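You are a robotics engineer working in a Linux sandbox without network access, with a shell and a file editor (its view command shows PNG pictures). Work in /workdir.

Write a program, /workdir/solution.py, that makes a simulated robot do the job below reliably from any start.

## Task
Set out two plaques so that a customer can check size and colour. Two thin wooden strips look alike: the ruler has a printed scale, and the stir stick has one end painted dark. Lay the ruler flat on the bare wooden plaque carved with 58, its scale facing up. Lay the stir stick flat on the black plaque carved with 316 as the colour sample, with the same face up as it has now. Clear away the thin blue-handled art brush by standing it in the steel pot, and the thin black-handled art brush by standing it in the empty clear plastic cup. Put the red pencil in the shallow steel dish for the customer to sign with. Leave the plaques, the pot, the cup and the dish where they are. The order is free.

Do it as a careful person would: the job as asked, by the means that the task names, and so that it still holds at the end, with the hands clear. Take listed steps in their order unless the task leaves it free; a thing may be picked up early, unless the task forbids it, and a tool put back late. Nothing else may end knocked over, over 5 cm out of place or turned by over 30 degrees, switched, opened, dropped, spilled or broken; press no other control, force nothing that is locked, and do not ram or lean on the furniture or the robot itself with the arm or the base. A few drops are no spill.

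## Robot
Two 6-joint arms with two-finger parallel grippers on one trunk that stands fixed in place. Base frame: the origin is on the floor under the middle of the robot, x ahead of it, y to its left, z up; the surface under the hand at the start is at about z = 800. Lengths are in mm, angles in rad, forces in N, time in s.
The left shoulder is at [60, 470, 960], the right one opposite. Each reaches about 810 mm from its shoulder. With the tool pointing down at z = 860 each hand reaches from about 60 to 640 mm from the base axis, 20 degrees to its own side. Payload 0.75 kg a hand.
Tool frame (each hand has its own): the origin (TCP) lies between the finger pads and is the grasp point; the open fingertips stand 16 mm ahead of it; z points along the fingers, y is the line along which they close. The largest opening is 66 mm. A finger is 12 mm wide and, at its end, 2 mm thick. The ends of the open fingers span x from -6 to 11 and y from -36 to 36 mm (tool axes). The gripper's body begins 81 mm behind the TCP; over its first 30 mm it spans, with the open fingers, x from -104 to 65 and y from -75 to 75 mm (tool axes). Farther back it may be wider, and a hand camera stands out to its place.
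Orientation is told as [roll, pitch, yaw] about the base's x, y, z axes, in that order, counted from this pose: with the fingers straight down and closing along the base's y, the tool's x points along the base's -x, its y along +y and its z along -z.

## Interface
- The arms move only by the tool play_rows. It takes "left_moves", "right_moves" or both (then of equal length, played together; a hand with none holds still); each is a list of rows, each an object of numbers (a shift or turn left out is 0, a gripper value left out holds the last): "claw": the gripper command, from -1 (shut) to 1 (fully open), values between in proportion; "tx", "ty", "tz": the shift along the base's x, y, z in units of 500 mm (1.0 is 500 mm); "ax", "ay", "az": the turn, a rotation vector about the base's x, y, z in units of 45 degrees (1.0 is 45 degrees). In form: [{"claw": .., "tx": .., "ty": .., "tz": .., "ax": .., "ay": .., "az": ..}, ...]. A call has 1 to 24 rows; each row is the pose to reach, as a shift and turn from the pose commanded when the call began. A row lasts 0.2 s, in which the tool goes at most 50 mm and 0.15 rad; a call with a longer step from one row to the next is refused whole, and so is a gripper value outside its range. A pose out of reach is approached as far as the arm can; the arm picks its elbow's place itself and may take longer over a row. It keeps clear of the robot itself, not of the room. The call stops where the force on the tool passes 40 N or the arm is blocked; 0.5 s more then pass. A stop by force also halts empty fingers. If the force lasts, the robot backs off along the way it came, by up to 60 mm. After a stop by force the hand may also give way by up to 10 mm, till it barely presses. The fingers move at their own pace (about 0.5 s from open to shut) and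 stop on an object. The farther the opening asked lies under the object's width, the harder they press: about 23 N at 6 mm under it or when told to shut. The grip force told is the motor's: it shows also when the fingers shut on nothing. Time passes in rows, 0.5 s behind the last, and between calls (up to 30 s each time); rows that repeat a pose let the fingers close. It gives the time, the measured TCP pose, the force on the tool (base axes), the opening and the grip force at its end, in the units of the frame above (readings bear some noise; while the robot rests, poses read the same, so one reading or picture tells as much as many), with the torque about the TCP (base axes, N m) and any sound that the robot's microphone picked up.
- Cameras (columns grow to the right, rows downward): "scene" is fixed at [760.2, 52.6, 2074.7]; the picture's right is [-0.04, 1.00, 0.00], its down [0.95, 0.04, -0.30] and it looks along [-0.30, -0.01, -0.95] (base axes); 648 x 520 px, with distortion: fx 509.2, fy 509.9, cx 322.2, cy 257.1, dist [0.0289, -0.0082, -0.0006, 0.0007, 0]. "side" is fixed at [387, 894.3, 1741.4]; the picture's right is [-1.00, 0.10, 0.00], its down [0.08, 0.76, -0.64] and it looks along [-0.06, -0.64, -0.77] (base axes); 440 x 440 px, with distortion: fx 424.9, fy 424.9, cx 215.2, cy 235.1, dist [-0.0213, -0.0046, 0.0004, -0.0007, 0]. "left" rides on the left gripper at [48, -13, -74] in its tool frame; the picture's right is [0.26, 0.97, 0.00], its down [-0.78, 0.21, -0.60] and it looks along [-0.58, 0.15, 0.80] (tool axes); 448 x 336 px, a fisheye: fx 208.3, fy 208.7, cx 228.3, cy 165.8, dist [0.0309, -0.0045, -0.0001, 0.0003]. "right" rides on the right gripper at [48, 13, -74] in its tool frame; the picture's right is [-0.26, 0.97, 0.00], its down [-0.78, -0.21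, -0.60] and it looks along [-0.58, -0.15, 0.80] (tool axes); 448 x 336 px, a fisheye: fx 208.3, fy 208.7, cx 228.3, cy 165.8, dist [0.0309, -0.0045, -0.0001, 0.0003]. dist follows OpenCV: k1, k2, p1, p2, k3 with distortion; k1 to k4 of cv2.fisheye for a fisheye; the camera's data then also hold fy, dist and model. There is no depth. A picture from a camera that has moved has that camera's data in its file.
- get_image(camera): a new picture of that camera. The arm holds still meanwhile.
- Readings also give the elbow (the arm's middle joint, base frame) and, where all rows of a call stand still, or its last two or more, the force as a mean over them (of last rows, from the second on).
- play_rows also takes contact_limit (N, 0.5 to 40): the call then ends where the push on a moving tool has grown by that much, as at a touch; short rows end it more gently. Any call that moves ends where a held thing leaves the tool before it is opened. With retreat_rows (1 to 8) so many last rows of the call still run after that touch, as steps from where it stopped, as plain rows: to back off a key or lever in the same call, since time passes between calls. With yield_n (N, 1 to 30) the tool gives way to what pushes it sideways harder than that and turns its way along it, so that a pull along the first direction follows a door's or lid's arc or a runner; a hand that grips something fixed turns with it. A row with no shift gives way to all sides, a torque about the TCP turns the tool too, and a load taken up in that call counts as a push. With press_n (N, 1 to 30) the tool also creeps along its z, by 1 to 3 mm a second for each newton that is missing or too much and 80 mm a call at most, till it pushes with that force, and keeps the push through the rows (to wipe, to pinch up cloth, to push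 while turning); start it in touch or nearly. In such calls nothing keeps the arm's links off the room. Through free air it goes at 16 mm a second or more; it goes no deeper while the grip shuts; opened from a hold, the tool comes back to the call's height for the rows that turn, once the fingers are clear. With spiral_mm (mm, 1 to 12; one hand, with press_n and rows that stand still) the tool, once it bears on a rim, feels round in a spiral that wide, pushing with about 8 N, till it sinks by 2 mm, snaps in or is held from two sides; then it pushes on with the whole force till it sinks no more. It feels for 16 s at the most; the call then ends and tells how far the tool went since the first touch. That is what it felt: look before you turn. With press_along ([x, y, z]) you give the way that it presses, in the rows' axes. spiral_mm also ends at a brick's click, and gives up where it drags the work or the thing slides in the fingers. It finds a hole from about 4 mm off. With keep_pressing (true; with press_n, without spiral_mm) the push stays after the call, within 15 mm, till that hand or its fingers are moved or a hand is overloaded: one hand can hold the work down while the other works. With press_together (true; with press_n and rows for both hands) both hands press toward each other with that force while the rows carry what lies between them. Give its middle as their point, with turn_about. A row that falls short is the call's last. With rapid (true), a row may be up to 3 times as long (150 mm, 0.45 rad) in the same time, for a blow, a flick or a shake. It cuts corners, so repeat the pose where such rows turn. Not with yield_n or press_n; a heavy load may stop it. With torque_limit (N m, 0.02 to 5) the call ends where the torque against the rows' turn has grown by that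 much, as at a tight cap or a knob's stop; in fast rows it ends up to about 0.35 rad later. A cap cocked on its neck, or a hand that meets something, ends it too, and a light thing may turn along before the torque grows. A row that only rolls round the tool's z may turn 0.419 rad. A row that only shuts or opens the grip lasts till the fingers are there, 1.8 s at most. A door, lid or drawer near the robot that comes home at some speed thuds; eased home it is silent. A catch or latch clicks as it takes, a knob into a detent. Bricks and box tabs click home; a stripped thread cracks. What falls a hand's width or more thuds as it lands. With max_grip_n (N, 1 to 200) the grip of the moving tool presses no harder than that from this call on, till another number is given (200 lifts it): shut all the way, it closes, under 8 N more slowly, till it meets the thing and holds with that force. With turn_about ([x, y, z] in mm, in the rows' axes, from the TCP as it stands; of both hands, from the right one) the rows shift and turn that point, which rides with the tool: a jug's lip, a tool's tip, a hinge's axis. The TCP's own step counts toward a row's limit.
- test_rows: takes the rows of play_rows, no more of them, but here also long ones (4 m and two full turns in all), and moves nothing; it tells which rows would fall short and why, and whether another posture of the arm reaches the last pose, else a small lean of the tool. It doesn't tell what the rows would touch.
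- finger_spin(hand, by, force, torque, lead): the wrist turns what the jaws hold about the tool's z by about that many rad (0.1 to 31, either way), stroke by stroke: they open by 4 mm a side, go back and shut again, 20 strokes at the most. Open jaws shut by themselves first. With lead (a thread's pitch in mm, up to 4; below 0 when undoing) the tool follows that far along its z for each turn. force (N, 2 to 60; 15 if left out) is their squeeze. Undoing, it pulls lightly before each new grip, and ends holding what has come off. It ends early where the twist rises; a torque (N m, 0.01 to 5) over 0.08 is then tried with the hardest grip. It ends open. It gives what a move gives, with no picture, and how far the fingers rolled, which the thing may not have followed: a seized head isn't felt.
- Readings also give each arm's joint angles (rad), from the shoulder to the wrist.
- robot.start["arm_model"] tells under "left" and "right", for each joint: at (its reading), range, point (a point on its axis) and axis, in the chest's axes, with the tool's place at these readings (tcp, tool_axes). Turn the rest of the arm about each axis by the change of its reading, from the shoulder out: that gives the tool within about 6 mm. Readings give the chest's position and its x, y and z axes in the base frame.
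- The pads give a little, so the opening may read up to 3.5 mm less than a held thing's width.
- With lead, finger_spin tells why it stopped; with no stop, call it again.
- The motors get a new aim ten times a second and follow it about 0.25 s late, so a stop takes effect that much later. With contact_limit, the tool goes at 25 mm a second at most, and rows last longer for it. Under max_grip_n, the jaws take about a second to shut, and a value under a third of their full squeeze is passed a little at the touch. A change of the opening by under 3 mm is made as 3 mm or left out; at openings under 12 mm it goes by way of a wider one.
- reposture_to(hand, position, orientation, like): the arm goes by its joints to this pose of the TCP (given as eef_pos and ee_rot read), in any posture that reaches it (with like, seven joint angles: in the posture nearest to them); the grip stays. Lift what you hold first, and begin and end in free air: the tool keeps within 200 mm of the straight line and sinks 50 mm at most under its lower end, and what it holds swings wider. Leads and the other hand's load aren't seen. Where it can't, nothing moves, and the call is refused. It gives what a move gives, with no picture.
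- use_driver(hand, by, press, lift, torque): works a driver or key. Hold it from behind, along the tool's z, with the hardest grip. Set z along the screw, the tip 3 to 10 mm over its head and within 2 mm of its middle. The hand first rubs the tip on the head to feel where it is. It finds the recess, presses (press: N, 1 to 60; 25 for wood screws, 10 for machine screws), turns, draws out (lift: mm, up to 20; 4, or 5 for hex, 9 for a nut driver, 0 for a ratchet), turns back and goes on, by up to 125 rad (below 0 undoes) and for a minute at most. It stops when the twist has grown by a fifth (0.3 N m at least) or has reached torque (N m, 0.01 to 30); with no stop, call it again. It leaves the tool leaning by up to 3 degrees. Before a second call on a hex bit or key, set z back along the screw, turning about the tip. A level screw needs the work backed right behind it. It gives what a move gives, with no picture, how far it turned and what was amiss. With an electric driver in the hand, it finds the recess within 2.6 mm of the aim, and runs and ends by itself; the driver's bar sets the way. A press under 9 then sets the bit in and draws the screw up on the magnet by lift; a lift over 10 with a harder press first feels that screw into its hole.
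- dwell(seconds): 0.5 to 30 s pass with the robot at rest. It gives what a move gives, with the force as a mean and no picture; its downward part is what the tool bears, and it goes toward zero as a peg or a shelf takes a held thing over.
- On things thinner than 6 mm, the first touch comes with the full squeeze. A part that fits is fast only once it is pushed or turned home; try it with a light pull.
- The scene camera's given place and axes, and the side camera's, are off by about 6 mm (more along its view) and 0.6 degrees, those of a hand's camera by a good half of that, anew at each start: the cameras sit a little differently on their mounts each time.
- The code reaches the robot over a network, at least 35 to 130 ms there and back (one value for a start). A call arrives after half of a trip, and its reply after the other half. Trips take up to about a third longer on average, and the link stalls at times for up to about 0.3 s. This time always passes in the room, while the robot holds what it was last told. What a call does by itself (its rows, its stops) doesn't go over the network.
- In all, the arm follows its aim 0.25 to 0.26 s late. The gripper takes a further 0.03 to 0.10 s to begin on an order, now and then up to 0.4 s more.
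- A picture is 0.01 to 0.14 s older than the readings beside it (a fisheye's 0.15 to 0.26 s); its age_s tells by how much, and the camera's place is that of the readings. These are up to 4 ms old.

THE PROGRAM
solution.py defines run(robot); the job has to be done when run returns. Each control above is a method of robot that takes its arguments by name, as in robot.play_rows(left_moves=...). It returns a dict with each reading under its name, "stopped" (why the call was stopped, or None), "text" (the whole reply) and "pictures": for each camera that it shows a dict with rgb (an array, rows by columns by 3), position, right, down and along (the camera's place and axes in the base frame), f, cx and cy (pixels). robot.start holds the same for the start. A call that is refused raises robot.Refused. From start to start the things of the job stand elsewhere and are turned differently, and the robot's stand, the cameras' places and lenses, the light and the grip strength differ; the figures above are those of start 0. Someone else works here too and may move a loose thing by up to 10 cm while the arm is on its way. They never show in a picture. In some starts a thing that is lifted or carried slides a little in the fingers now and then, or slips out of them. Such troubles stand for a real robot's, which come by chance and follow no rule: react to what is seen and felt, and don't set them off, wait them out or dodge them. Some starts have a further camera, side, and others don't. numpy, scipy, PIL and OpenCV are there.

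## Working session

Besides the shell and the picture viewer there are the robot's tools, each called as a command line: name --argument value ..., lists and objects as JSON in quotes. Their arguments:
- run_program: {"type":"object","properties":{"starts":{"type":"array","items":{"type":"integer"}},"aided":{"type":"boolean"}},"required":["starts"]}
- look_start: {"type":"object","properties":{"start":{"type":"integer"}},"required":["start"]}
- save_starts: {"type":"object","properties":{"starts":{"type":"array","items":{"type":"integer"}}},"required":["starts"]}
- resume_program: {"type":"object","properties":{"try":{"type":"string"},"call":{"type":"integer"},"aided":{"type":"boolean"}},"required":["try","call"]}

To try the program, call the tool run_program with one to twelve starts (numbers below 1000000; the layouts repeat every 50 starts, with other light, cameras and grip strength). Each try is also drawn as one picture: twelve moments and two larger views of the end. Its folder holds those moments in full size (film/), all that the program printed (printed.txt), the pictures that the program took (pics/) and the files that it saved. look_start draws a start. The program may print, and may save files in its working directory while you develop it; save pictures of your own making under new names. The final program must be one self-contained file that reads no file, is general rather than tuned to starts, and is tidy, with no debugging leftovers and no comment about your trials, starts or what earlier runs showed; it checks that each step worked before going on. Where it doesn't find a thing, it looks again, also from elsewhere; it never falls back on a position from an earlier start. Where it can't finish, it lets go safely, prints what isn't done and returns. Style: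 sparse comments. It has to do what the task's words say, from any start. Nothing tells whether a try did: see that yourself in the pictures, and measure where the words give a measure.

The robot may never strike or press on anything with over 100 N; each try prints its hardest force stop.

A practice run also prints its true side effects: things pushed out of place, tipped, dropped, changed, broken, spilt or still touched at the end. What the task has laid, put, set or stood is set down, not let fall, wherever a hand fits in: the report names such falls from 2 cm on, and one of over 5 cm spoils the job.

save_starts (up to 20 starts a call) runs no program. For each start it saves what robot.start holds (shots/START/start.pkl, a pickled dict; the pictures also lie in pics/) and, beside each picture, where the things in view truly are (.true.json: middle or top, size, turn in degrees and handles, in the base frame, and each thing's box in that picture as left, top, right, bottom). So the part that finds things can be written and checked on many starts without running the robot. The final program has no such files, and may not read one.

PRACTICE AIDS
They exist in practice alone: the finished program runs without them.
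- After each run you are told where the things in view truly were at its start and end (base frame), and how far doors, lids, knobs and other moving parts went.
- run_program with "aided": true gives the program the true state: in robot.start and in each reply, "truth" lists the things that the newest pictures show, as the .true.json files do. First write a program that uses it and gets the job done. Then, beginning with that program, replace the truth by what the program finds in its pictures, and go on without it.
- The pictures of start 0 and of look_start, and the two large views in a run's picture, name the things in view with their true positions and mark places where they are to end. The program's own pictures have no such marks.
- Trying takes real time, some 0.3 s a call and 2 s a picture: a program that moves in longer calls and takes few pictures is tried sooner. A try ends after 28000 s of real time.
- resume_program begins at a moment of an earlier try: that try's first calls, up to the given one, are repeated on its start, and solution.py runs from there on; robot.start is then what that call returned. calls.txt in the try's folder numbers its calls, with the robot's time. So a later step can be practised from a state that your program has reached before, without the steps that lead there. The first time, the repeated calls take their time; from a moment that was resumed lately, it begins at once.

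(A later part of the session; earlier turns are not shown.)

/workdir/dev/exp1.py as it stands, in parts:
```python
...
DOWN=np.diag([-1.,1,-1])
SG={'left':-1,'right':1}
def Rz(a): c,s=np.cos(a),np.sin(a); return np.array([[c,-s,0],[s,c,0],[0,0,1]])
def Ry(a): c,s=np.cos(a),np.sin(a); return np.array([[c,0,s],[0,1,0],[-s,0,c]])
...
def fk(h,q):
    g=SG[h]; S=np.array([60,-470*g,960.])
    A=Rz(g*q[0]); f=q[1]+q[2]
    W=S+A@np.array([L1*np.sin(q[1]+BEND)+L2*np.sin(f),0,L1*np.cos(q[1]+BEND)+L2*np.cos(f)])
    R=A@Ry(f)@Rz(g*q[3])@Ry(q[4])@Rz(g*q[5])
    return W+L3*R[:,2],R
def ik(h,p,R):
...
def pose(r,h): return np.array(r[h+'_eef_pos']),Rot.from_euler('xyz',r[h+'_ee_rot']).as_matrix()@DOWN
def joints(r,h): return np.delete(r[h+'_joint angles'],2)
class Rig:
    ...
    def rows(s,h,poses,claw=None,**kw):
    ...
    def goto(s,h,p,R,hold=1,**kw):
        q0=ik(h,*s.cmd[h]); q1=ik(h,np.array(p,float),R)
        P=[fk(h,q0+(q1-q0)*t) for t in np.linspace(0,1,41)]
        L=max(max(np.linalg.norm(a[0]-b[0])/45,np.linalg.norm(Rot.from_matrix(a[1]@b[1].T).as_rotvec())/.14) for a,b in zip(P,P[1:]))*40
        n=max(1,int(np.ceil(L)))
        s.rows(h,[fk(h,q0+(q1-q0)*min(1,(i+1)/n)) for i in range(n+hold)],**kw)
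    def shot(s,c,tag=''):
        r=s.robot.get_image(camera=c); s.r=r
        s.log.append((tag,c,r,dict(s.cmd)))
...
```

```bash
cd /workdir; cat > dev/exp2.py <<'E'
from exp1 import *
def run(robot):
    g=Rig(robot); hy=[]; rng=np.random.default_rng(1)
    for h in SG: g.goto(h,[105,-225*SG[h],1100],Rz(SG[h]*1.39)@DOWN)
    g.shot('scene')
    for h in SG:
        s=SG[h]
        for p,R in (([360,-420*s,920],Rz(1.5*s)@DOWN),([540,-250*s,920],Rz(1.5*s)@DOWN)):
            g.goto(h,p,R); g.shot(h); q0=ik(h,np.array(p,float),R); rec=[]
            for a in [0,.5,1,1.5,2,1.5,1,.5,0,-.5,-1,-1.5,-2,-1.5,-1,-.5,0,.5,1]:
                q=q0+np.radians(a)*np.array([1,-1,1,1,1,1]); g.rows(h,[fk(h,q)]); rec.append((q,joints(g.r,h),ik(h,*pose(g.r,h))))
            n=8; g.rows(h,[fk(h,q0+np.radians(1.6)*(-1)**i*(1-i/n)*np.array([1,-1,1,1,1,1])) for i in range(n+1)]); rec.append((q0,joints(g.r,h),ik(h,*pose(g.r,h))))
            g.r=robot.dwell(seconds=5); rec.append((q0,joints(g.r,h),ik(h,*pose(g.r,h))))
            hy.append((h,rec))
        k=0
        while k<14:
            p=np.array([rng.uniform(300,600),-s*rng.uniform(50,550),rng.uniform(1000,1060)]); th=rng.choice([0,0,.5,1.0]); hd=np.arctan2(p[1]+470*s,p[0]-60)+rng.uniform(-1,1)
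            R=Rz(hd)@Ry(-th)@DOWN@Rz(rng.uniform(-2.7,2.7) if th==0 else rng.choice([-2.6,2.6])); q=ik(h,p,R)
            if q is None or q[2]<.7 or q[4]<.4 or q[4]>2.1 or abs(q[5])>2.8 or abs(q[3])>1.6: continue
            k+=1; g.goto(h,p,R); g.shot(h)
        g.goto(h,[105,-225*SG[h],1100],Rz(SG[h]*1.39)@DOWN)
    pickle.dump((robot.start,g.log,hy),open('log.pkl','wb'))
E
(sed '/^def run/,$d' dev/exp1.py | sed 's/^        print(h,.*$/        if s.r["stopped"]: print(s.r["stopped"])/'; tail -n +2 dev/exp2.py) > solution.py
```

```text
(no output)
```

run_program --starts '[1,18]'

```text
start 1: the program ran to its end; ended at 257 s after 164 calls; force stops 0; side effects: none; picture: runs/004_start1/film.png
truly, at the start (base frame, mm): ruler middle [392.0, -379.0, 801.0], turned -91.0 degrees; bare plaque middle [625.0, -351.0, 809.0], turned 80.0 degrees; stir stick middle [436.0, 154.0, 802.0], turned -92.0 degrees; black plaque middle [560.0, 160.0, 809.0], turned -90.0 degrees; art brush middle [274.0, 302.0, 805.0], turned 100.0 degrees; brush pot middle [437.0, -78.0, 852.0], turned 82.0 degrees; art brush middle [285.0, -327.0, 805.0], turned -113.0 degrees; mixing cup middle [309.0, -94.0, 843.0], turned 126.0 degrees; pencil middle [306.0, 145.0, 804.0], turned 0.0 degrees; steel parts dish middle [430.0, 591.0, 820.0], turned 45.0 degrees
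truly, at the end (base frame, mm): ruler middle [392.0, -379.0, 801.0], turned -91.0 degrees; bare plaque middle [625.0, -351.0, 809.0], turned 80.0 degrees; stir stick middle [436.0, 154.0, 802.0], turned -92.0 degrees; black plaque middle [560.0, 160.0, 809.0], turned -90.0 degrees; art brush middle [274.0, 302.0, 805.0], turned 100.0 degrees; brush pot middle [437.0, -78.0, 852.0], turned 82.0 degrees; art brush middle [285.0, -327.0, 805.0], turned -113.0 degrees; mixing cup middle [309.0, -94.0, 843.0], turned 126.0 degrees; pencil middle [306.0, 145.0, 804.0], turned 0.0 degrees; steel parts dish middle [430.0, 591.0, 820.0], turned 45.0 degrees

start 18: the program ran to its end; ended at 254 s after 164 calls; force stops 0; side effects: none; picture: runs/004_start18/film.png
truly, at the start (base frame, mm): ruler middle [424.0, -439.0, 801.0], turned -90.0 degrees; bare plaque middle [624.0, -440.0, 809.0], turned -91.0 degrees; stir stick middle [446.0, 54.0, 802.0], turned 84.0 degrees; black plaque middle [560.0, 110.0, 809.0], turned -90.0 degrees; art brush middle [305.0, 203.0, 805.0], turned 51.0 degrees; brush pot middle [446.0, -183.0, 852.0], turned -15.0 degrees; art brush middle [400.0, -477.0, 805.0], turned -90.0 degrees; mixing cup middle [326.0, -225.0, 843.0], turned 13.0 degrees; pencil middle [284.0, -16.0, 804.0], turned 81.0 degrees; steel parts dish middle [408.0, 485.0, 820.0], turned 29.0 degrees
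truly, at the end (base frame, mm): ruler middle [424.0, -439.0, 801.0], turned -90.0 degrees; bare plaque middle [624.0, -440.0, 809.0], turned -91.0 degrees; stir stick middle [446.0, 54.0, 802.0], turned 84.0 degrees; black plaque middle [560.0, 110.0, 809.0], turned -90.0 degrees; art brush middle [305.0, 203.0, 805.0], turned 51.0 degrees; brush pot middle [446.0, -183.0, 852.0], turned -15.0 degrees; art brush middle [400.0, -477.0, 805.0], turned -90.0 degrees; mixing cup middle [326.0, -225.0, 843.0], turned 13.0 degrees; pencil middle [284.0, -16.0, 804.0], turned 81.0 degrees; steel parts dish middle [408.0, 485.0, 820.0], turned 29.0 degrees
```

```bash
cd /workdir; ls -la . src dev runs; wc -l src/*.py dev/*.py
```

```text
.:
total 40
drwxr-xr-x  9 agent agent 4096 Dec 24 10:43 .
drwxr-xr-x 22 root  root  4096 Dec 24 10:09 ..
drwxr-xr-x  2 agent agent 4096 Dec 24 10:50 dev
drwxr-xr-x  2 agent agent 4096 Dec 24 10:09 pics
drwxr-xr-x  5 agent agent 4096 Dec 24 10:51 runs
drwxr-xr-x 42 agent agent 4096 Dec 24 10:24 shots
-rw-r--r--  1 agent agent 3812 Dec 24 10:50 solution.py
drwxr-xr-x  2 agent agent 4096 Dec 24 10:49 src
drwxr-xr-x  3 agent agent 4096 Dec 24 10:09 start0
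drwxr-xr-x  2 agent agent 4096 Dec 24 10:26 view

dev:
total 11596
drwxr-xr-x 2 agent agent     4096 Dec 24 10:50 .
drwxr-xr-x 9 agent agent     4096 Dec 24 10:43 ..
-rw-r--r-- 1 agent agent 11762083 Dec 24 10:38 boot.pkl
-rw-r--r-- 1 agent agent     3638 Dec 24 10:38 boot.py
-rw-r--r-- 1 agent agent      394 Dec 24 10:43 build.py
-rw-r--r-- 1 agent agent     3709 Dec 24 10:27 exp1.py
-rw-r--r-- 1 agent agent     1460 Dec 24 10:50 exp2.py
-rw-r--r-- 1 agent agent     1186 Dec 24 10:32 fing.py
-rw-r--r-- 1 agent agent     4984 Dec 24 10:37 fing2.py
-rw-r--r-- 1 agent agent      786 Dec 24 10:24 mont.py
-rw-r--r-- 1 agent agent     1189 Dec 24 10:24 ortho.py
-rw-r--r-- 1 agent agent     1145 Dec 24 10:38 shapes.py
-rw-r--r-- 1 agent agent     1290 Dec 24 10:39 shapes2.py
-rw-r--r-- 1 agent agent    34768 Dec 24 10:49 sol.py
-rw-r--r-- 1 agent agent      738 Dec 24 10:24 t2.py
-rw-r--r-- 1 agent agent      964 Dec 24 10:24 truth.py
-rw-r--r-- 1 agent agent     1074 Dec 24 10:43 tsearch.py
-rw-r--r-- 1 agent agent     2305 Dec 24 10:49 tw.py
-rw-r--r-- 1 agent agent      655 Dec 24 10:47 v1.py

runs:
total 20
drwxr-xr-x 5 agent agent 4096 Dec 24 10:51 .
drwxr-xr-x 9 agent agent 4096 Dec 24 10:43 ..
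drwxr-xr-x 4 agent agent 4096 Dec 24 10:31 003_start0
drwxr-xr-x 4 agent agent 4096 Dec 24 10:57 004_start1
drwxr-xr-x 4 agent agent 4096 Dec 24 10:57 004_start18

src:
total 48
drwxr-xr-x 2 agent agent  4096 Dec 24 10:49 .
drwxr-xr-x 9 agent agent  4096 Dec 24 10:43 ..
-rw-r--r-- 1 agent agent  3945 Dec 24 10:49 a_geometry.py
-rw-r--r-- 1 agent agent  8085 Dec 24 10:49 b_things.py
-rw-r--r-- 1 agent agent  9519 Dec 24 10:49 c_search.py
-rw-r--r-- 1 agent agent 13219 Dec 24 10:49 d_world.py
  122 src/a_geometry.py
  179 src/b_things.py
  183 src/c_search.py
  256 src/d_world.py
   52 dev/boot.py
    7 dev/build.py
   66 dev/exp1.py
   22 dev/exp2.py
   24 dev/fing.py
   78 dev/fing2.py
   14 dev/mont.py
   25 dev/ortho.py
   15 dev/shapes.py
   14 dev/shapes2.py
  740 dev/sol.py
   10 dev/t2.py
   20 dev/truth.py
   20 dev/tsearch.py
   38 dev/tw.py
   10 dev/v1.py
 1895 total
```

```bash
cd /workdir; cat src/a_geometry.py src/b_things.py
```

```text
"""Lays the ruler and the stir stick on their plaques, stands the brushes and puts the pencil in the dish.

The scene camera finds the things. The hand cameras follow their edges, which also tells where the
hands truly are, and every grasp and release is steered by that. Lengths in mm, angles in rad.
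"""
import copy
import functools
import itertools

import cv2
import numpy as np
from scipy import ndimage
from scipy.spatial.transform import Rotation

TABLE = 800.0
UP = np.array([0.0, 0.0, 1.0])
DOWN = np.diag([-1.0, 1.0, -1.0])
SIDE = {"left": -1, "right": 1}


# ---------------------------------------------------------------- geometry

def rot(vector):
    return Rotation.from_rotvec(vector).as_matrix()


def turn_of(matrix):
    return Rotation.from_matrix(matrix).as_rotvec()


def rot_y(angle):
    c, s = np.cos(angle), np.sin(angle)
    return np.array([[c, 0, s], [0, 1, 0], [-s, 0, c]])


def rot_z(angle):
    c, s = np.cos(angle), np.sin(angle)
    return np.array([[c, -s, 0], [s, c, 0], [0, 0, 1]])


def unit(vector):
    return vector / np.maximum(np.linalg.norm(vector, axis=-1, keepdims=True), 1e-9)


def dots(a, b):
    return (a * b).sum(-1)


class Pose:
    """A place and three axes, the columns of R."""

    def __init__(self, p, R):
        self.p, self.R = np.asarray(p, float), R

    def __matmul__(self, other):
        return Pose(self.p + self.R @ other.p, self.R @ other.R)

    def inverse(self):
        return Pose(-self.R.T @ self.p, self.R.T)

    def place(self, points):
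        return np.asarray(points) @ self.R.T + self.p

    def local(self, points):
        return (np.asarray(points) - self.p) @ self.R

    def shifted(self, shift):
        return Pose(self.p + shift, self.R)

    def twisted(self, twist):
        return Pose(self.p + twist[:3], rot(twist[3:]) @ self.R)

    def twist_to(self, other):
        return np.r_[other.p - self.p, turn_of(other.R @ self.R.T)]


class View:
    """A picture with its lens and the camera's pose."""

    def __init__(self, picture):
        self.rgb = picture["rgb"].astype(np.float32)
        self.pose = Pose(picture["position"], Rotation.from_matrix(
            np.column_stack([picture["right"], picture["down"], picture["along"]])).as_matrix())
        self.focal = np.array([picture["f"], picture.get("fy", picture["f"])])
        self.middle = np.array([picture["cx"], picture["cy"]])
        self.dist = np.r_[picture.get("dist", []), np.zeros(5)]
        self.fisheye = picture.get("model") == "fisheye"

    def at(self, pose):
        view = copy.copy(self)
        view.pose = pose
        return view

    def project(self, points):
        x, y, z = np.moveaxis(self.pose.local(points), -1, 0)
        k = self.dist
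        if self.fisheye:
            r = np.maximum(np.hypot(x, y), 1e-9)
            angle = np.minimum(np.arctan2(r, z), 1.7)
            scale = angle * np.polyval([k[3], k[2], k[1], k[0], 1], angle ** 2) / r
            u, v = x * scale, y * scale
        else:
            a, b = (np.clip(c / np.maximum(z, 1), -1.5, 1.5) for c in (x, y))
            r2 = a * a + b * b
            scale = np.polyval([k[4], k[1], k[0], 1], r2)
            u = a * scale + 2 * k[2] * a * b + k[3] * (r2 + 2 * a * a)
            v = b * scale + k[2] * (r2 + 2 * b * b) + 2 * k[3] * a * b
        return np.stack([u, v], -1) * self.focal + self.middle

    def shows(self, pixels, margin=4):
        size = np.array(self.rgb.shape[1::-1])
        inside = ((pixels > margin) & (pixels < size - 1 - margin)).all(-1)
        if self.fisheye:
            inside &= np.linalg.norm(pixels - self.middle, axis=-1) < size[0] / 2 - margin
        return inside

    def colours(self, pixels):
        flat = pixels.reshape(len(pixels), -1, 2).astype(np.float32)
        colours = cv2.remap(self.rgb, flat[..., 0], flat[..., 1], cv2.INTER_LINEAR, borderMode=cv2.BORDER_REPLICATE)
        return colours.reshape(*pixels.shape[:-1], 3)


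# ---------------------------------------------------------------- the things and their outlines

# Colour mixes in which a thing is darker than the table.
WARM, COLD, GREY = np.array([-0.6, 0, 1]), np.array([1, 0, -0.4]), np.full(3, 0.25)


class Edges:
    """Points on an outline, with its direction, the way out of the thing and the mix that shows it."""

    FIELDS = ("point", "along", "out", "mix", "step", "signed")

    def __init__(self, point, along, out, mix, step, signed=True):
        self.point = np.atleast_2d(point)
        count = len(self.point)
        self.along, self.out, self.mix = (np.broadcast_to(v, (count, 3)) for v in (along, out, mix))
        self.step, self.signed = np.broadcast_to(step, count), np.broadcast_to(signed, count)

    def __getitem__(self, chosen):
        return Edges(*(getattr(self, field)[chosen] for field in self.FIELDS))

    @staticmethod
    def join(parts):
        return Edges(*(np.concatenate([getattr(part, field) for part in parts]) for field in Edges.FIELDS))


class Thing:
    """Something that rests on the table or on a plaque; x is its long axis, its origin is at its foot."""

    faint = False

    def __init__(self, name):
        self.name = name
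        self.pose = None
        self.floor = TABLE


class Slab(Thing):
    def __init__(self, name, length, width, height, jagged=0):
        super().__init__(name)
        self.length, self.width, self.height, self.jagged = length, width, height, jagged

    def edges(self, view):
        eye, x, y = view.pose.p, self.pose.R[:, 0], self.pose.R[:, 1]
        sides = [(x, y, self.length - 2 * self.jagged, self.width)]
        if not self.jagged:
            sides.append((y, x, self.width, self.length))
        parts = []
        for (along, across, length, width), sign in itertools.product(sides, (-1, 1)):
            middle = self.pose.p + sign * across * width / 2
            if (eye - middle) @ across * sign < 0:
                middle = middle + self.height * self.pose.R[:, 2]
            spots = np.linspace(5 - length / 2, length / 2 - 5, int(length / 6))
            parts.append(Edges(middle + np.outer(spots, along), along, sign * across, WARM, 6.0))
        return Edges.join(parts)

    def distance(self, points):
        half = np.array([self.length, self.width, self.height]) / 2
        beyond = np.abs(self.pose.local(points) - half * UP) - half
        return np.linalg.norm(np.maximum(beyond, 0), axis=-1) + np.minimum(beyond.max(-1), 0)


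class Rod(Thing):
    """profile: (place, radius) pairs; plain: spans of even colour; rings: (place, way out) where one ends."""

    def __init__(self, name, profile, plain, rings):
        super().__init__(name)
        self.spots, self.radii = np.array(profile, float).T
        self.plain, self.rings = plain, rings
        self.length = self.spots[-1] - self.spots[0]
        self.width = self.height = 2 * self.radii.max()

    def radius(self, spot):
        return np.interp(spot, self.spots, self.radii)

    def axis(self, spots):
        return self.pose.place(np.outer(spots, [1, 0, 0]) + UP * self.height / 2)

    def edges(self, view):
        eye, x, parts = view.pose.p, self.pose.R[:, 0], []
        for start, end, mix in self.plain:
            spots = np.arange(start, end, 6.0)
            middle = self.axis(spots)
            across = unit(np.cross(x, middle - eye))
            blur = 1.3 * np.linalg.norm(middle - eye, axis=1) / view.focal[0]
            radius = (self.radius(spots) ** 4 + blur ** 4) ** 0.25
            for out in (across, -across):
                parts.append(Edges(middle + out * radius[:, None], x, out, mix, 6.0))
        for spot, sign, mix in self.rings:
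            middle = self.axis([spot])[0]
            across = unit(np.cross(x, middle - eye))
            parts.append(Edges(middle + np.cross(x, across) * self.radius(spot) * 0.8, across * 0.3, sign * x, mix, 99.0))
        return Edges.join(parts)

    def distance(self, points):
        local = self.pose.local(points) - UP * self.height / 2
        spot = np.clip(local[..., 0], self.spots[0], self.spots[-1])
        local[..., 0] -= spot
        return np.linalg.norm(local, axis=-1) - self.radius(spot)


class Vessel(Thing):
    def __init__(self, name, foot, rim, height, clear=False):
        super().__init__(name)
        self.foot, self.rim, self.height, self.faint = foot, rim, height, clear
        self.length = self.width = 2 * rim

    def edges(self, view):
        parts = []
        for radius, height in [(self.rim, self.height)] + [(self.foot, 0)] * self.faint:
            angles = np.linspace(0, 2 * np.pi, int(radius * 1.1), endpoint=False)
            out = np.column_stack([np.cos(angles), np.sin(angles), 0 * angles])
            ring = Edges(self.pose.p + radius * out + height * UP, np.cross(UP, out), out, GREY, 6.0, not self.faint)
            parts.append(ring[unit(view.pose.p - ring.point)[:, 2] > 0.35])
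        return Edges.join(parts)

    def distance(self, points):
        local = np.asarray(points) - self.pose.p
        radial = np.hypot(local[..., 0], local[..., 1]) - np.interp(local[..., 2], [0, self.height], [self.foot, self.rim])
        above = local[..., 2] - self.height
        return np.hypot(np.maximum(radial, 0), np.maximum(above, 0)) + np.minimum(np.maximum(radial, above), 0)


class Border(Thing):
    """An edge of the table, which lies on its +y side."""

    height = 0
    length = 0

    def edges(self, view):
        spots = np.arange(-self.length / 2, self.length / 2, 10.0)
        edges = Edges(self.pose.place(np.outer(spots, [1, 0, 0])), self.pose.R[:, 0], self.pose.R[:, 1], GREY, 10.0)
        return edges[np.full(len(spots), self.pose.local(view.pose.p)[1] > 0)]

    def distance(self, points):
        local = self.pose.local(points)
        return np.where(local[..., 2] < 1, local[..., 1], np.inf)


def make_things():
    brush = [(-112.5, 1.4), (-80, 2.5), (-40, 3.5), (0, 4.2), (25, 4.5), (40, 4.2), (53, 3.6), (85, 3.2), (95, 3.2), (112.5, 1.1)]
    pencil = [(-86, 3.7), (71, 3.7), (86, 0.6)]

    def art_brush(name, mix):
        return Rod(name, brush, [(-104, 50, mix), (89, 106, WARM)], [(-112.5, -1, mix), (85, -1, WARM)])

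    things = [
        Slab("ruler", 312, 34, 3), Slab("stir stick", 300, 27, 4),
        Slab("bare plaque", 399, 130, 19, jagged=32), Slab("black plaque", 399, 130, 19, jagged=32),
        art_brush("blue brush", COLD), art_brush("black brush", GREY),
        Rod("pencil", pencil, [(-59, 69, WARM)], [(-65, -1, WARM), (71, 1, WARM)]),
        Vessel("pot", 40, 40, 105), Vessel("cup", 35, 46.5, 85, clear=True), Vessel("dish", 64, 74.5, 41),
        Border("near edge"), Border("side edge")]
    return {thing.name: thing for thing in things}


def finger_edges(opening):
    """The outline of both fingertips as the hand's camera sees it, in the tool frame."""
    parts = []
    for sign in (-1, 1):
        corners = (np.array([[15, 15.55, -15], [8.6, 2.75, 16], [8.3, 0.2, 16.3], [-1.16, 0.2, 16.3], [-13.9, 3.6, -20]])
                   + [0, opening / 2, 0]) * [1, sign, 1]
        for start, end, count, out in ((0, 1, 8, [1, sign, 0.5]), (2, 3, 4, [0, -sign, 0]), (3, 4, 8, [0, -sign, 0])):
            a, b = corners[start], corners[end]
            points = a + np.outer(np.linspace(0.15, 0.85, count), b - a)
            parts.append(Edges(points, unit(b - a), unit(np.array(out, float)), GREY, 9.0))
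    return Edges.join(parts)


def finger_mask(view, tool, opening):
    """Pixels that the fingers may cover."""
    mask = np.zeros(view.rgb.shape[:2], np.uint8)
    for sign in (-1, 1):
        hull = np.array([[8.6, 0, 16.3], [-1.2, 0, 16.3], [8.6, 3, 16], [15, 16, -15], [21, 28, -32], [27, 45, -45],
                         [24, 60, -70], [-14, 3, -20], [-26, 5, -55], [-30, 5, -80], [20, 0, -50], [0, 50, -90]])
        pixels = view.project(tool.place((hull + [0, opening / 2, 0]) * [1, sign, 1]))
        cv2.fillConvexPoly(mask, cv2.convexHull(pixels.round().astype(np.int32)), 1)
    return cv2.dilate(mask, np.ones((9, 9), np.uint8)) > 0
```

```bash
cd /workdir; cat src/c_search.py src/d_world.py
```

```text
# ---------------------------------------------------------------- finding the things from above

def ramp(value, low, high):
    return np.clip((value - float(low)) / float(high - low), 0, 1)


class TopView:
    """The table as seen straight from above, in colours relative to its own white."""

    CELL = 2.5
    XS, YS = np.arange(150, 880, CELL), np.arange(-800, 780, CELL)
    GRID = np.stack(np.meshgrid(XS, YS, indexing="ij"), -1)

    def __init__(self, view):
        self.view = view
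        rgb, self.seen = self.level(TABLE + 3)
        self.white = self.fit_white(rgb)
        self.rgb = np.where(self.seen[..., None], rgb / self.white, 0.5).astype(np.float32)
        red, green, blue = np.moveaxis(self.rgb, -1, 0)
        self.bare = (self.rgb.min(-1) > 0.72) & (np.ptp(self.rgb, axis=-1) < 0.1)

    def level(self, height):
        pixels = self.view.project(np.dstack([self.GRID, np.full(self.GRID.shape[:2], height)]))
        return self.view.colours(pixels), self.view.shows(pixels, 1)

    def fit_white(self, rgb):
        x, y = np.moveaxis((self.GRID - self.GRID.mean((0, 1))) / 700, -1, 0)
        terms = np.stack([1 + 0 * x, x, y, x * x, x * y, y * y], -1)
        few, colours = terms[::4, ::4][self.seen[::4, ::4]], rgb[::4, ::4][self.seen[::4, ::4]]
        white = np.median(colours[colours.min(1) >= np.percentile(colours.min(1), 65)], 0)
        for tolerance in (0.2, 0.1, 0.06):
            table = (np.abs(colours / white - 1) < tolerance).all(1)
            factors = np.linalg.lstsq(few[table], colours[table], rcond=None)[0]
            white = few @ factors
        return np.maximum(terms @ factors, 20)

    def cell(self, points):
        index = np.round((np.asarray(points)[..., :2] - self.GRID[0, 0]) / self.CELL).astype(int)
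        return tuple(np.moveaxis(np.clip(index, 0, np.array(self.seen.shape) - 1), -1, 0))

    def border(self, axis):
        """The line where the table begins along x (0) or y (1): its middle, direction and length."""
        table = np.moveaxis(ndimage.binary_opening(self.bare, np.ones((9, 9))), axis, 0)
        grid, seen = np.moveaxis(self.GRID, axis, 0), np.moveaxis(self.seen, axis, 0)
        first, lines = table.argmax(0), np.arange(table.shape[1])
        real = (first > 2) & seen[np.maximum(first - 3, 0), lines]
        points = grid[first, lines][real]
        if len(points) < 60:
            return None
        best = np.zeros(len(points), bool)
        for a, b in np.random.default_rng(0).choice(len(points), (60, 2)):
            way = unit(points[b] - points[a])
            near = np.abs((points - points[a]) @ [-way[1], way[0]]) < 4
            if abs(way[1 - axis]) > 0.9 and near.sum() > best.sum():
                best = near
        if best.sum() < 60:
            return None
        way = np.linalg.svd(points[best] - points[best].mean(0), full_matrices=False)[2][0]
        way *= np.sign(-way[1] if axis == 0 else way[0])
        reach = np.percentile((points[best] - points[best].mean(0)) @ way, [2, 98])
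        middle = points[best].mean(0) + way * reach.mean()
        return np.r_[middle, np.arctan2(way[1], way[0])], np.ptp(reach)

    def long_things(self, things):
        """The best (score, x, y, yaw) for each of the plaques, strips and rods, over all turns."""
        rows, columns = self.seen.shape
        best = {thing.name: (-np.inf,) for thing in things}
        eye = self.view.pose.p
        for degrees in np.arange(0, 180, 3.0) if things else ():
            c, s = np.cos(np.radians(degrees)), np.sin(np.radians(degrees))
            size = np.array([abs(c) * rows + abs(s) * columns, abs(s) * rows + abs(c) * columns]).astype(int)
            back = np.array([[s, c, 0], [c, -s, 0]])
            back[:, 2] = np.array([columns, rows]) / 2 - back[:, :2] @ size / 2
            turned = cv2.warpAffine(self.rgb, back, tuple(size.tolist()), flags=cv2.INTER_LINEAR | cv2.WARP_INVERSE_MAP,
                                    borderValue=(0.5, 0.5, 0.5))
            patterns = Patterns(turned, self.CELL)
            for thing in things:
                for half_turns, score in enumerate(patterns.scores(thing.name)):
                    _, top, _, spot = cv2.minMaxLoc(score)
                    if top > best[thing.name][0]:
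                        place = self.GRID[0, 0] + (back @ np.r_[spot, 1])[::-1] * self.CELL
                        place += (eye[:2] - place) * (0.7 * thing.height - 3) / (eye[2] - TABLE)
                        best[thing.name] = (top, *place, np.radians(degrees + 180 * half_turns))
        return best

    def vessel(self, vessel):
        """The best (score, x, y, yaw) for a round thing, from its rim and the shade inside it."""
        rgb = (self.level(TABLE + vessel.height)[0] / self.white).astype(np.float32)
        grey = cv2.GaussianBlur(rgb.mean(-1), (0, 0), 0.8)
        slope = [cv2.Sobel(grey, cv2.CV_32F, *order, scale=1 / 8) for order in ((0, 1), (1, 0))]
        full = 0.012 if vessel.faint else 0.05
        votes, angles = np.zeros_like(grey), np.linspace(0, 2 * np.pi, 48, endpoint=False)
        for c, s in zip(np.cos(angles).tolist(), np.sin(angles).tolist()):
            outward, around = slope[0] * c + slope[1] * s, np.abs(slope[1] * c - slope[0] * s)
            vote = ramp((np.abs(outward) if vessel.faint else outward) - 1.5 * around, 0, full)
            votes += shift(vote, s * vessel.rim / self.CELL, c * vessel.rim / self.CELL) / len(angles)
        disc = cv2.getStructuringElement(cv2.MORPH_ELLIPSE, (int(1.8 * vessel.rim / self.CELL) | 1,) * 2).astype(np.float32)

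        def inside(image):
            return cv2.filter2D(image, -1, disc / disc.sum())

        shade = inside(grey)
        if vessel.faint:
            spread = np.sqrt(np.maximum(inside(grey ** 2) - shade ** 2, 0))
            fits = ramp(shade, 0.6, 0.72) * ramp(shade, 1.0, 0.96) * ramp(spread, 0.17, 0.11)
        else:
            fits = ramp(shade, 0.95, 0.8) * ramp(shade, 0.12, 0.2)
        _, top, _, (column, row) = cv2.minMaxLoc(votes * fits * ramp(inside(np.ptp(rgb, axis=-1)), 0.16, 0.1))
        return top, self.XS[row], self.YS[column], 0.0


def shift(image, right, down):
    """The image as read so many pixels to the right and down."""
    matrix = np.array([[1, 0, right], [0, 1, down]], float)
    return cv2.warpAffine(image, matrix, image.shape[1::-1], flags=cv2.INTER_LINEAR | cv2.WARP_INVERSE_MAP,
                          borderMode=cv2.BORDER_REPLICATE)


class Patterns:
    """How well each long thing matches a top view, lying along its rows."""

    def __init__(self, rgb, cell):
        self.cell = cell
        self.red, self.green, self.blue = cv2.split(rgb)

    def wood(self):
        return ramp((self.red - self.blue) / (self.red + 0.1), 0.07, 0.17) * ramp(self.red, 0.35, 0.55)

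    def dark(self):
        return ramp(self.red, 0.7, 0.45)

    def warm_line(self):
        return self.line(self.red - self.blue, 0.15)

    def blue_line(self):
        return self.line(self.blue - self.red, 0.1)

    def box(self, image, start, end, width=0, aside=0):
        size = round(abs(end - start) / self.cell) | 1, round(width / self.cell) | 1
        mean = image if size == (1, 1) else cv2.blur(image, size)
        return np.roll(mean, (-round(aside / self.cell), -round((start + end) / 2 / self.cell)), (0, 1))

    def band(self, image, width, flank):
        return self.box(image, 0, 0, width) - (self.box(image, 0, 0, 0, flank) + self.box(image, 0, 0, 0, -flank)) / 2

    def line(self, image, full):
        flanks = np.maximum(self.box(image, 0, 0, 0, 8), self.box(image, 0, 0, 0, -8))
        return ramp(cv2.dilate(image, np.ones((2, 1))) - flanks, 0.2 * full, full)

    def two_parts(self, first, first_span, second, second_span, share):
        return [share * self.box(first, *way * np.array(first_span)) + (1 - share) * self.box(second, *way * np.array(second_span))
                for way in (1, -1)]

    def scores(self, name):
        """One map, or one for each way round if the ends are unlike."""
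        box = self.box
        if name == "ruler":
            beyond = np.maximum(self.wood, self.dark)
            ends = box(beyond, 160, 180, 27) + box(beyond, -180, -160, 27)
            return [box(self.band(self.wood, 27, 25), -156, 156) - 0.15 * ends]
        if name == "stir stick":
            return self.two_parts(self.band(self.wood, 20, 21), (-150, 62), self.band(self.dark, 20, 21), (68, 150), 0.6)
        if name == "bare plaque":
            ends = box(self.wood, 183, 225, 120) + box(self.wood, -225, -183, 120)
            return [box(self.band(self.wood, 120, 73), -183, 183) - 0.15 * ends]
        if name == "black plaque":
            solid = np.maximum(self.dark, self.wood)
            ends = np.minimum(box(self.dark, 125, 183, 120), box(self.dark, -183, -125, 120))
            digits = ramp(box(self.wood, -100, 100, 100), 0.05, 0.2)
            return [(box(self.band(solid, 120, 73), -183, 183) + ends + digits) / 3]
        if name == "pencil":
            return self.two_parts(self.line(self.red - self.green, 0.14), (-65, 71), self.warm_line, (72, 82), 0.94)
        if name == "blue brush":
            handle = self.blue_line
        else:
            handle = self.line(1 - self.red, 0.3) * (1 - self.blue_line) * (1 - self.warm_line)
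        return self.two_parts(handle, (-105, 53), self.warm_line, (86, 108), 0.75)


# ---------------------------------------------------------------- what is known, refined by every picture

def spread(shift_mm, turn_degrees):
    return np.r_[np.broadcast_to(shift_mm, 3), np.radians(np.broadcast_to(turn_degrees, 3))]


class World:
    """A Kalman filter over the things' poses, the cameras' mounts and the errors of the hands' readings."""

    DRIFT = spread(2.5, 1.2)
    IN_HAND = spread([2.0, 0.4, 1.0], [1.5, 2.5, 0.8])
    SLIDE = spread([2.5, 0.1, 1.5], [0.5, 2.5, 0.3])
    FOUND = np.array([5.0, 5.0, 0.03])
    UNSTEADY = np.array([0.3, 0.3, 0.001])

    def __init__(self, mounts):
        self.things = make_things()
        self.mounts = mounts
        self.readings = {}
        self.held = dict.fromkeys(SIDE)
        self.grips = {}
        sigmas = {"scene": spread([5, 5, 10], 0.5), "side": spread(8, 0.5), "fringe": [0.25]}
        for hand in SIDE:
            sigmas.update({(hand, "error"): spread(5, 2.5), (hand, "drift"): self.DRIFT,
                           (hand, "mount"): spread(3.2, 0.2), (hand, "grip"): self.IN_HAND})
        sigmas.update(dict.fromkeys(self.things, self.FOUND))
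        ends = np.cumsum([len(sigma) for sigma in sigmas.values()])
        self.at = {key: slice(end - len(sigma), end) for (key, sigma), end in zip(sigmas.items(), ends)}
        self.x = np.zeros(ends[-1])
        self.P = np.diag(np.concatenate(list(sigmas.values())) ** 2)
        self.rng = np.random.default_rng(0)

    def reset(self, key, value, sigma):
        part = self.at[key]
        self.x[part] = value
        self.P[part, :] = self.P[:, part] = 0
        self.P[part, part] = np.diag(np.square(sigma))

    def loosen(self, key, sigma):
        self.P[self.at[key], self.at[key]] += np.diag(np.square(sigma))

    def put(self, thing, place, floor=TABLE):
        """Starts to follow a thing at (x, y, yaw)."""
        self.reset(thing.name, place, self.FOUND)
        thing.floor, thing.pose = floor, Pose([*place[:2], floor], rot_z(place[2]))

    def take(self, hand, thing, grip):
        self.held[hand], self.grips[hand] = thing, grip
        self.reset((hand, "grip"), 0, self.IN_HAND)
        self.refresh()

    def let_go(self, hand):
        thing, self.held[hand] = self.held[hand], None
        thing.pose = None

    def grip(self, hand):
        """The held thing's pose in the tool frame."""
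        return Pose(self.x[self.at[hand, "grip"]][:3], rot(self.x[self.at[hand, "grip"]][3:])) @ self.grips[hand]

    def error(self, hand):
        return self.x[self.at[hand, "error"]] + self.x[self.at[hand, "drift"]]

    def tool(self, hand):
        return self.readings[hand].twisted(self.error(hand))

    def lying(self):
        return [thing for thing in self.things.values() if thing.pose and thing not in self.held.values()]

    def refresh(self):
        for thing in self.lying():
            x, y, yaw = self.x[self.at[thing.name]]
            thing.pose = Pose([x, y, thing.floor], rot_z(yaw))
        for hand, thing in self.held.items():
            if thing:
                thing.pose = self.tool(hand) @ self.grip(hand)

    def moved(self, hand, reading):
        """A reading's error changes with the posture, so what was learnt of it fades along the way."""
        if hand in self.readings:
            twist = self.readings[hand].twist_to(reading)
            keep = np.exp(-np.linalg.norm(twist[:3]) / 1500 - np.linalg.norm(twist[3:]) / 6)
            part = self.at[hand, "drift"]
            self.x[part] *= keep
            self.P[part, :] *= keep
            self.P[:, part] *= keep
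            self.loosen((hand, "drift"), self.DRIFT * np.sqrt(1 - keep ** 2))
        self.readings[hand] = reading
        self.refresh()

    def true_view(self, camera, view):
        if camera in SIDE:
            return view.at(self.tool(camera) @ self.mounts[camera].twisted(self.x[self.at[camera, "mount"]]))
        return view.at(view.pose.twisted(self.x[self.at[camera]]))

    def unhidden(self, view, thing, edges):
        """Which edge points have nothing but the table before and behind them."""
        eye = view.pose.p
        beside = edges.point + 3 * edges.out
        ray = unit(beside - eye)
        clear = ray[:, 2] < -0.15
        for other in self.things.values():
            if other is thing or not other.pose or (thing.floor > TABLE and isinstance(other, Slab)):
                continue
            if other in self.held.values():
                ends = other.pose.place(np.outer(np.linspace(-0.5, 0.5, 40), [other.length, 0, 0])) - eye
                gaps = np.linalg.norm(np.cross(ends[None], ray[:, None]), axis=-1).min(1)
                clear &= gaps > other.width / 2 + 4
                continue
            heights = other.floor + np.linspace(0, other.height, 2 + int(other.height / 12))
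            reach = (heights[None] - eye[2]) / np.minimum(ray[:, 2:], -0.01)
            near = other.distance(eye + reach[..., None] * ray[:, None]) < 1.5
            if isinstance(thing, Vessel) or thing in self.held.values():
                near &= reach < np.linalg.norm(beside - eye, axis=1)[:, None] + (0 if isinstance(thing, Vessel) else 1e9)
            clear &= ~near.any(1)
        return clear

    def measure_plan(self, camera, view, opening, skip):
        """Every visible edge point: its pixel, its normal and how it shifts along that with the state."""
        hand = camera if camera in SIDE else None
        groups = [(thing, thing.edges(view)) for thing in self.things.values()
                  if thing.pose and thing.name not in skip and (thing not in self.held.values() or thing is self.held.get(hand))]
        if hand:
            tool = self.tool(hand)
            covered = finger_mask(view, tool, opening)
        parts, owners = [], []
        for thing, edges in groups:
            pixels = view.project(edges.point)
            keep = view.shows(pixels)
            if hand:
                column, row = np.where(keep[:, None], pixels, 0).astype(int).T
                keep &= ~covered[row, column]
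            edges = edges[keep]
            if keep.any():
                parts.append(edges[self.unhidden(view, thing, edges)])
                owners += [thing.name] * len(parts[-1].point)
        if hand and not self.held[hand] and opening > 15:
            tips = finger_edges(opening)
            parts.append(Edges(tool.place(tips.point), tips.along @ tool.R.T, tips.out @ tool.R.T, tips.mix, tips.step))
            owners += ["fingers"] * len(tips.point)
        if not owners:
            return None
        edges, owners = Edges.join(parts), np.array(owners)
        pixels = view.project(edges.point)
        slopes = np.stack([view.project(edges.point + 0.1 * axis) - pixels for axis in np.eye(3)], -1) * 10
        along = np.einsum("nij,nj->ni", slopes, edges.along)
        normal = unit(along[:, ::-1] * [1, -1])
        normal *= np.sign(dots(np.einsum("nij,nj->ni", slopes, edges.out), normal))[:, None]
        pull = np.einsum("ni,nij->nj", normal, slopes)

        def twist_rows(centre):
            return np.hstack([pull, np.cross(edges.point - centre, pull)])

        def in_tool(rows):
            return np.hstack([rows[:, :3] @ tool.R, rows[:, 3:] @ tool.R])

        J = np.zeros((len(pixels), len(self.x)))
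        J[:, self.at["fringe"]] = (edges.signed & (owners != "fingers"))[:, None]
        rides = owners == "fingers"
        for thing, _ in groups:
            mine = owners == thing.name
            if thing is self.held.get(hand):
                rides |= mine
                J[mine, self.at[hand, "grip"]] = in_tool(twist_rows(tool.p))[mine]
            else:
                J[mine, self.at[thing.name]] = twist_rows(thing.pose.p)[mine][:, [0, 1, 5]]
        if hand:
            J[:, self.at[hand, "mount"]] = -in_tool(twist_rows(view.pose.p))
            J[:, self.at[hand, "error"]] = J[:, self.at[hand, "drift"]] = -twist_rows(tool.p) * ~rides[:, None]
        else:
            J[:, self.at[camera]] = -twist_rows(view.pose.p)
        pixels = pixels + normal * (J[:, self.at["fringe"]] @ self.x[self.at["fringe"]])[:, None]
        return EdgeSearch(view, edges, owners, pixels, normal, along, J, np.linalg.norm(pull, axis=1))

    def look(self, camera, view, opening=0.0, skip=()):
        """Fits the state to a picture. Gives, for each thing in view, how much of its outline was there."""
        self.reset("fringe", 0, [0.25])
        for thing in self.lying():
            self.loosen(thing.name, self.UNSTEADY)
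        if self.held.get(camera):
            self.loosen((camera, "grip"), self.SLIDE)
        before, doubt, P = self.x.copy(), self.P, self.P
        inverse = np.linalg.inv(self.P)
        for step, reach in enumerate((None, None, 5, 3, 2, 2)):
            search = self.measure_plan(camera, self.true_view(camera, view), opening, skip)
            if search is None:
                self.x = before
                self.refresh()
                return {}
            if reach is None:
                self.x = self.x + search.best_shift(doubt / 9 ** step, self.rng)
            else:
                offset, firm = search.nearest_edges(reach)
                change = np.zeros_like(self.x)
                for _ in range(5):
                    agree = firm / (1 + ((offset - search.J @ change) / (search.noise * reach / 2)) ** 2) ** 2
                    weight = agree * search.weight / search.noise ** 2
                    P = np.linalg.inv(inverse + search.J.T @ (weight[:, None] * search.J))
                    change = P @ (search.J.T @ (weight * offset) + inverse @ (before - self.x))
                self.x = self.x + change
            self.refresh()
        self.P = (P + P.T) / 2
        self.search, self.agree = search, agree
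        there = firm * (np.abs(offset - search.J @ change) < 1.6 * search.noise)
        return {name: (np.average(there[mine], weights=search.weight[mine]), search.weight[mine].sum())
                for name in set(search.owners.tolist()) for mine in [search.owners == name]}


class EdgeSearch:
    """Looks for the picture's edges across the expected ones."""

    def __init__(self, view, edges, owners, pixels, normal, along, J, scale):
        self.view, self.edges, self.owners = view, edges, owners
        self.pixels, self.normal, self.along, self.J = pixels, normal, along, J
        self.weight = np.clip(np.linalg.norm(along, axis=1) * edges.step / 5, 0.02, 1) * np.where(edges.step > 50, 3, 1)
        self.noise = np.hypot(np.where(edges.signed, 0.6, 0.9), 0.25 * scale)

    def strengths(self, reach):
        """Edge strength every half pixel across the outline; 1 is just clear of the picture's grain."""
        offsets = np.arange(-reach - 2, reach + 2.1, 0.5)
        sideways = self.along * np.minimum(2, 2 / np.maximum(np.linalg.norm(self.along, axis=1, keepdims=True), 1e-6))
        pixels = self.pixels[:, None] + offsets[:, None] * self.normal[:, None]
        level = sum(dots(self.view.colours(pixels + k * sideways[:, None]), self.edges.mix[:, None]) for k in (-1, -0.5, 0, 0.5, 1)) / 5
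        slope = 2 * ndimage.gaussian_filter1d(level, 1.6, order=1, axis=1)
        return offsets, np.where(self.edges.signed[:, None], slope / 2.5, np.abs(slope) / 0.8)

    def best_shift(self, doubt, rng):
        """A random search along the most doubtful ways of the state, for when the outlines may be far off."""
        root = np.linalg.cholesky(doubt)
        _, sizes, ways = np.linalg.svd(np.sqrt(self.weight / self.weight.sum())[:, None] * self.J @ root, full_matrices=False)
        if sizes[0] < 0.8:
            return 0
        modes = root @ ways[:min(9, (sizes > 0.25).sum())].T
        effect = self.J @ modes
        blur = max(1.0, sizes[0] / 2.5)
        offsets, strength = self.strengths(int(min(45, 4 * sizes[0] + 4)))
        strength = np.clip(strength / 2.5 - 0.2, 0, 1)
        mean, scatter, rows = np.zeros(modes.shape[1]), np.eye(modes.shape[1]), np.arange(len(effect))
        for width in np.geomspace(blur, 0.7, 8):
            wide = ndimage.gaussian_filter1d(ndimage.maximum_filter1d(strength, int(width) * 2 + 1, axis=1), 1.5 * width, axis=1)
            tries = mean + rng.standard_normal((1500, len(mean))) @ np.linalg.cholesky(scatter).T
            index = np.clip(((tries @ effect.T - offsets[0]) * 2 + 0.5).astype(int), 0, len(offsets) - 1)
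            score = wide[rows, index] @ self.weight - 0.5 * dots(tries, tries)
            best = tries[np.argsort(-score)[:80]]
            mean, scatter = best.mean(0), 1.2 * np.atleast_2d(np.cov(best.T)) + 1e-6 * np.eye(len(mean))
        return modes @ mean

    def nearest_edges(self, reach):
        offsets, strength = self.strengths(reach)
        left, middle, right = strength[:, 2:-4], strength[:, 3:-3], strength[:, 4:-2]
        peak = (middle >= left) & (middle > right) & (middle > 1)
        pick = (peak * np.sqrt(np.abs(middle)) * np.exp(-0.5 * (offsets[3:-3] / reach) ** 2)).argmax(1)
        a, b, c = (values[np.arange(len(pick)), pick] for values in (left, middle, right))
        fine = np.clip((a - c) / np.minimum(2 * (a - 2 * b + c), -1e-6), -0.5, 0.5)
        return offsets[3:-3][pick] + fine / 2, peak.any(1).astype(float)
```

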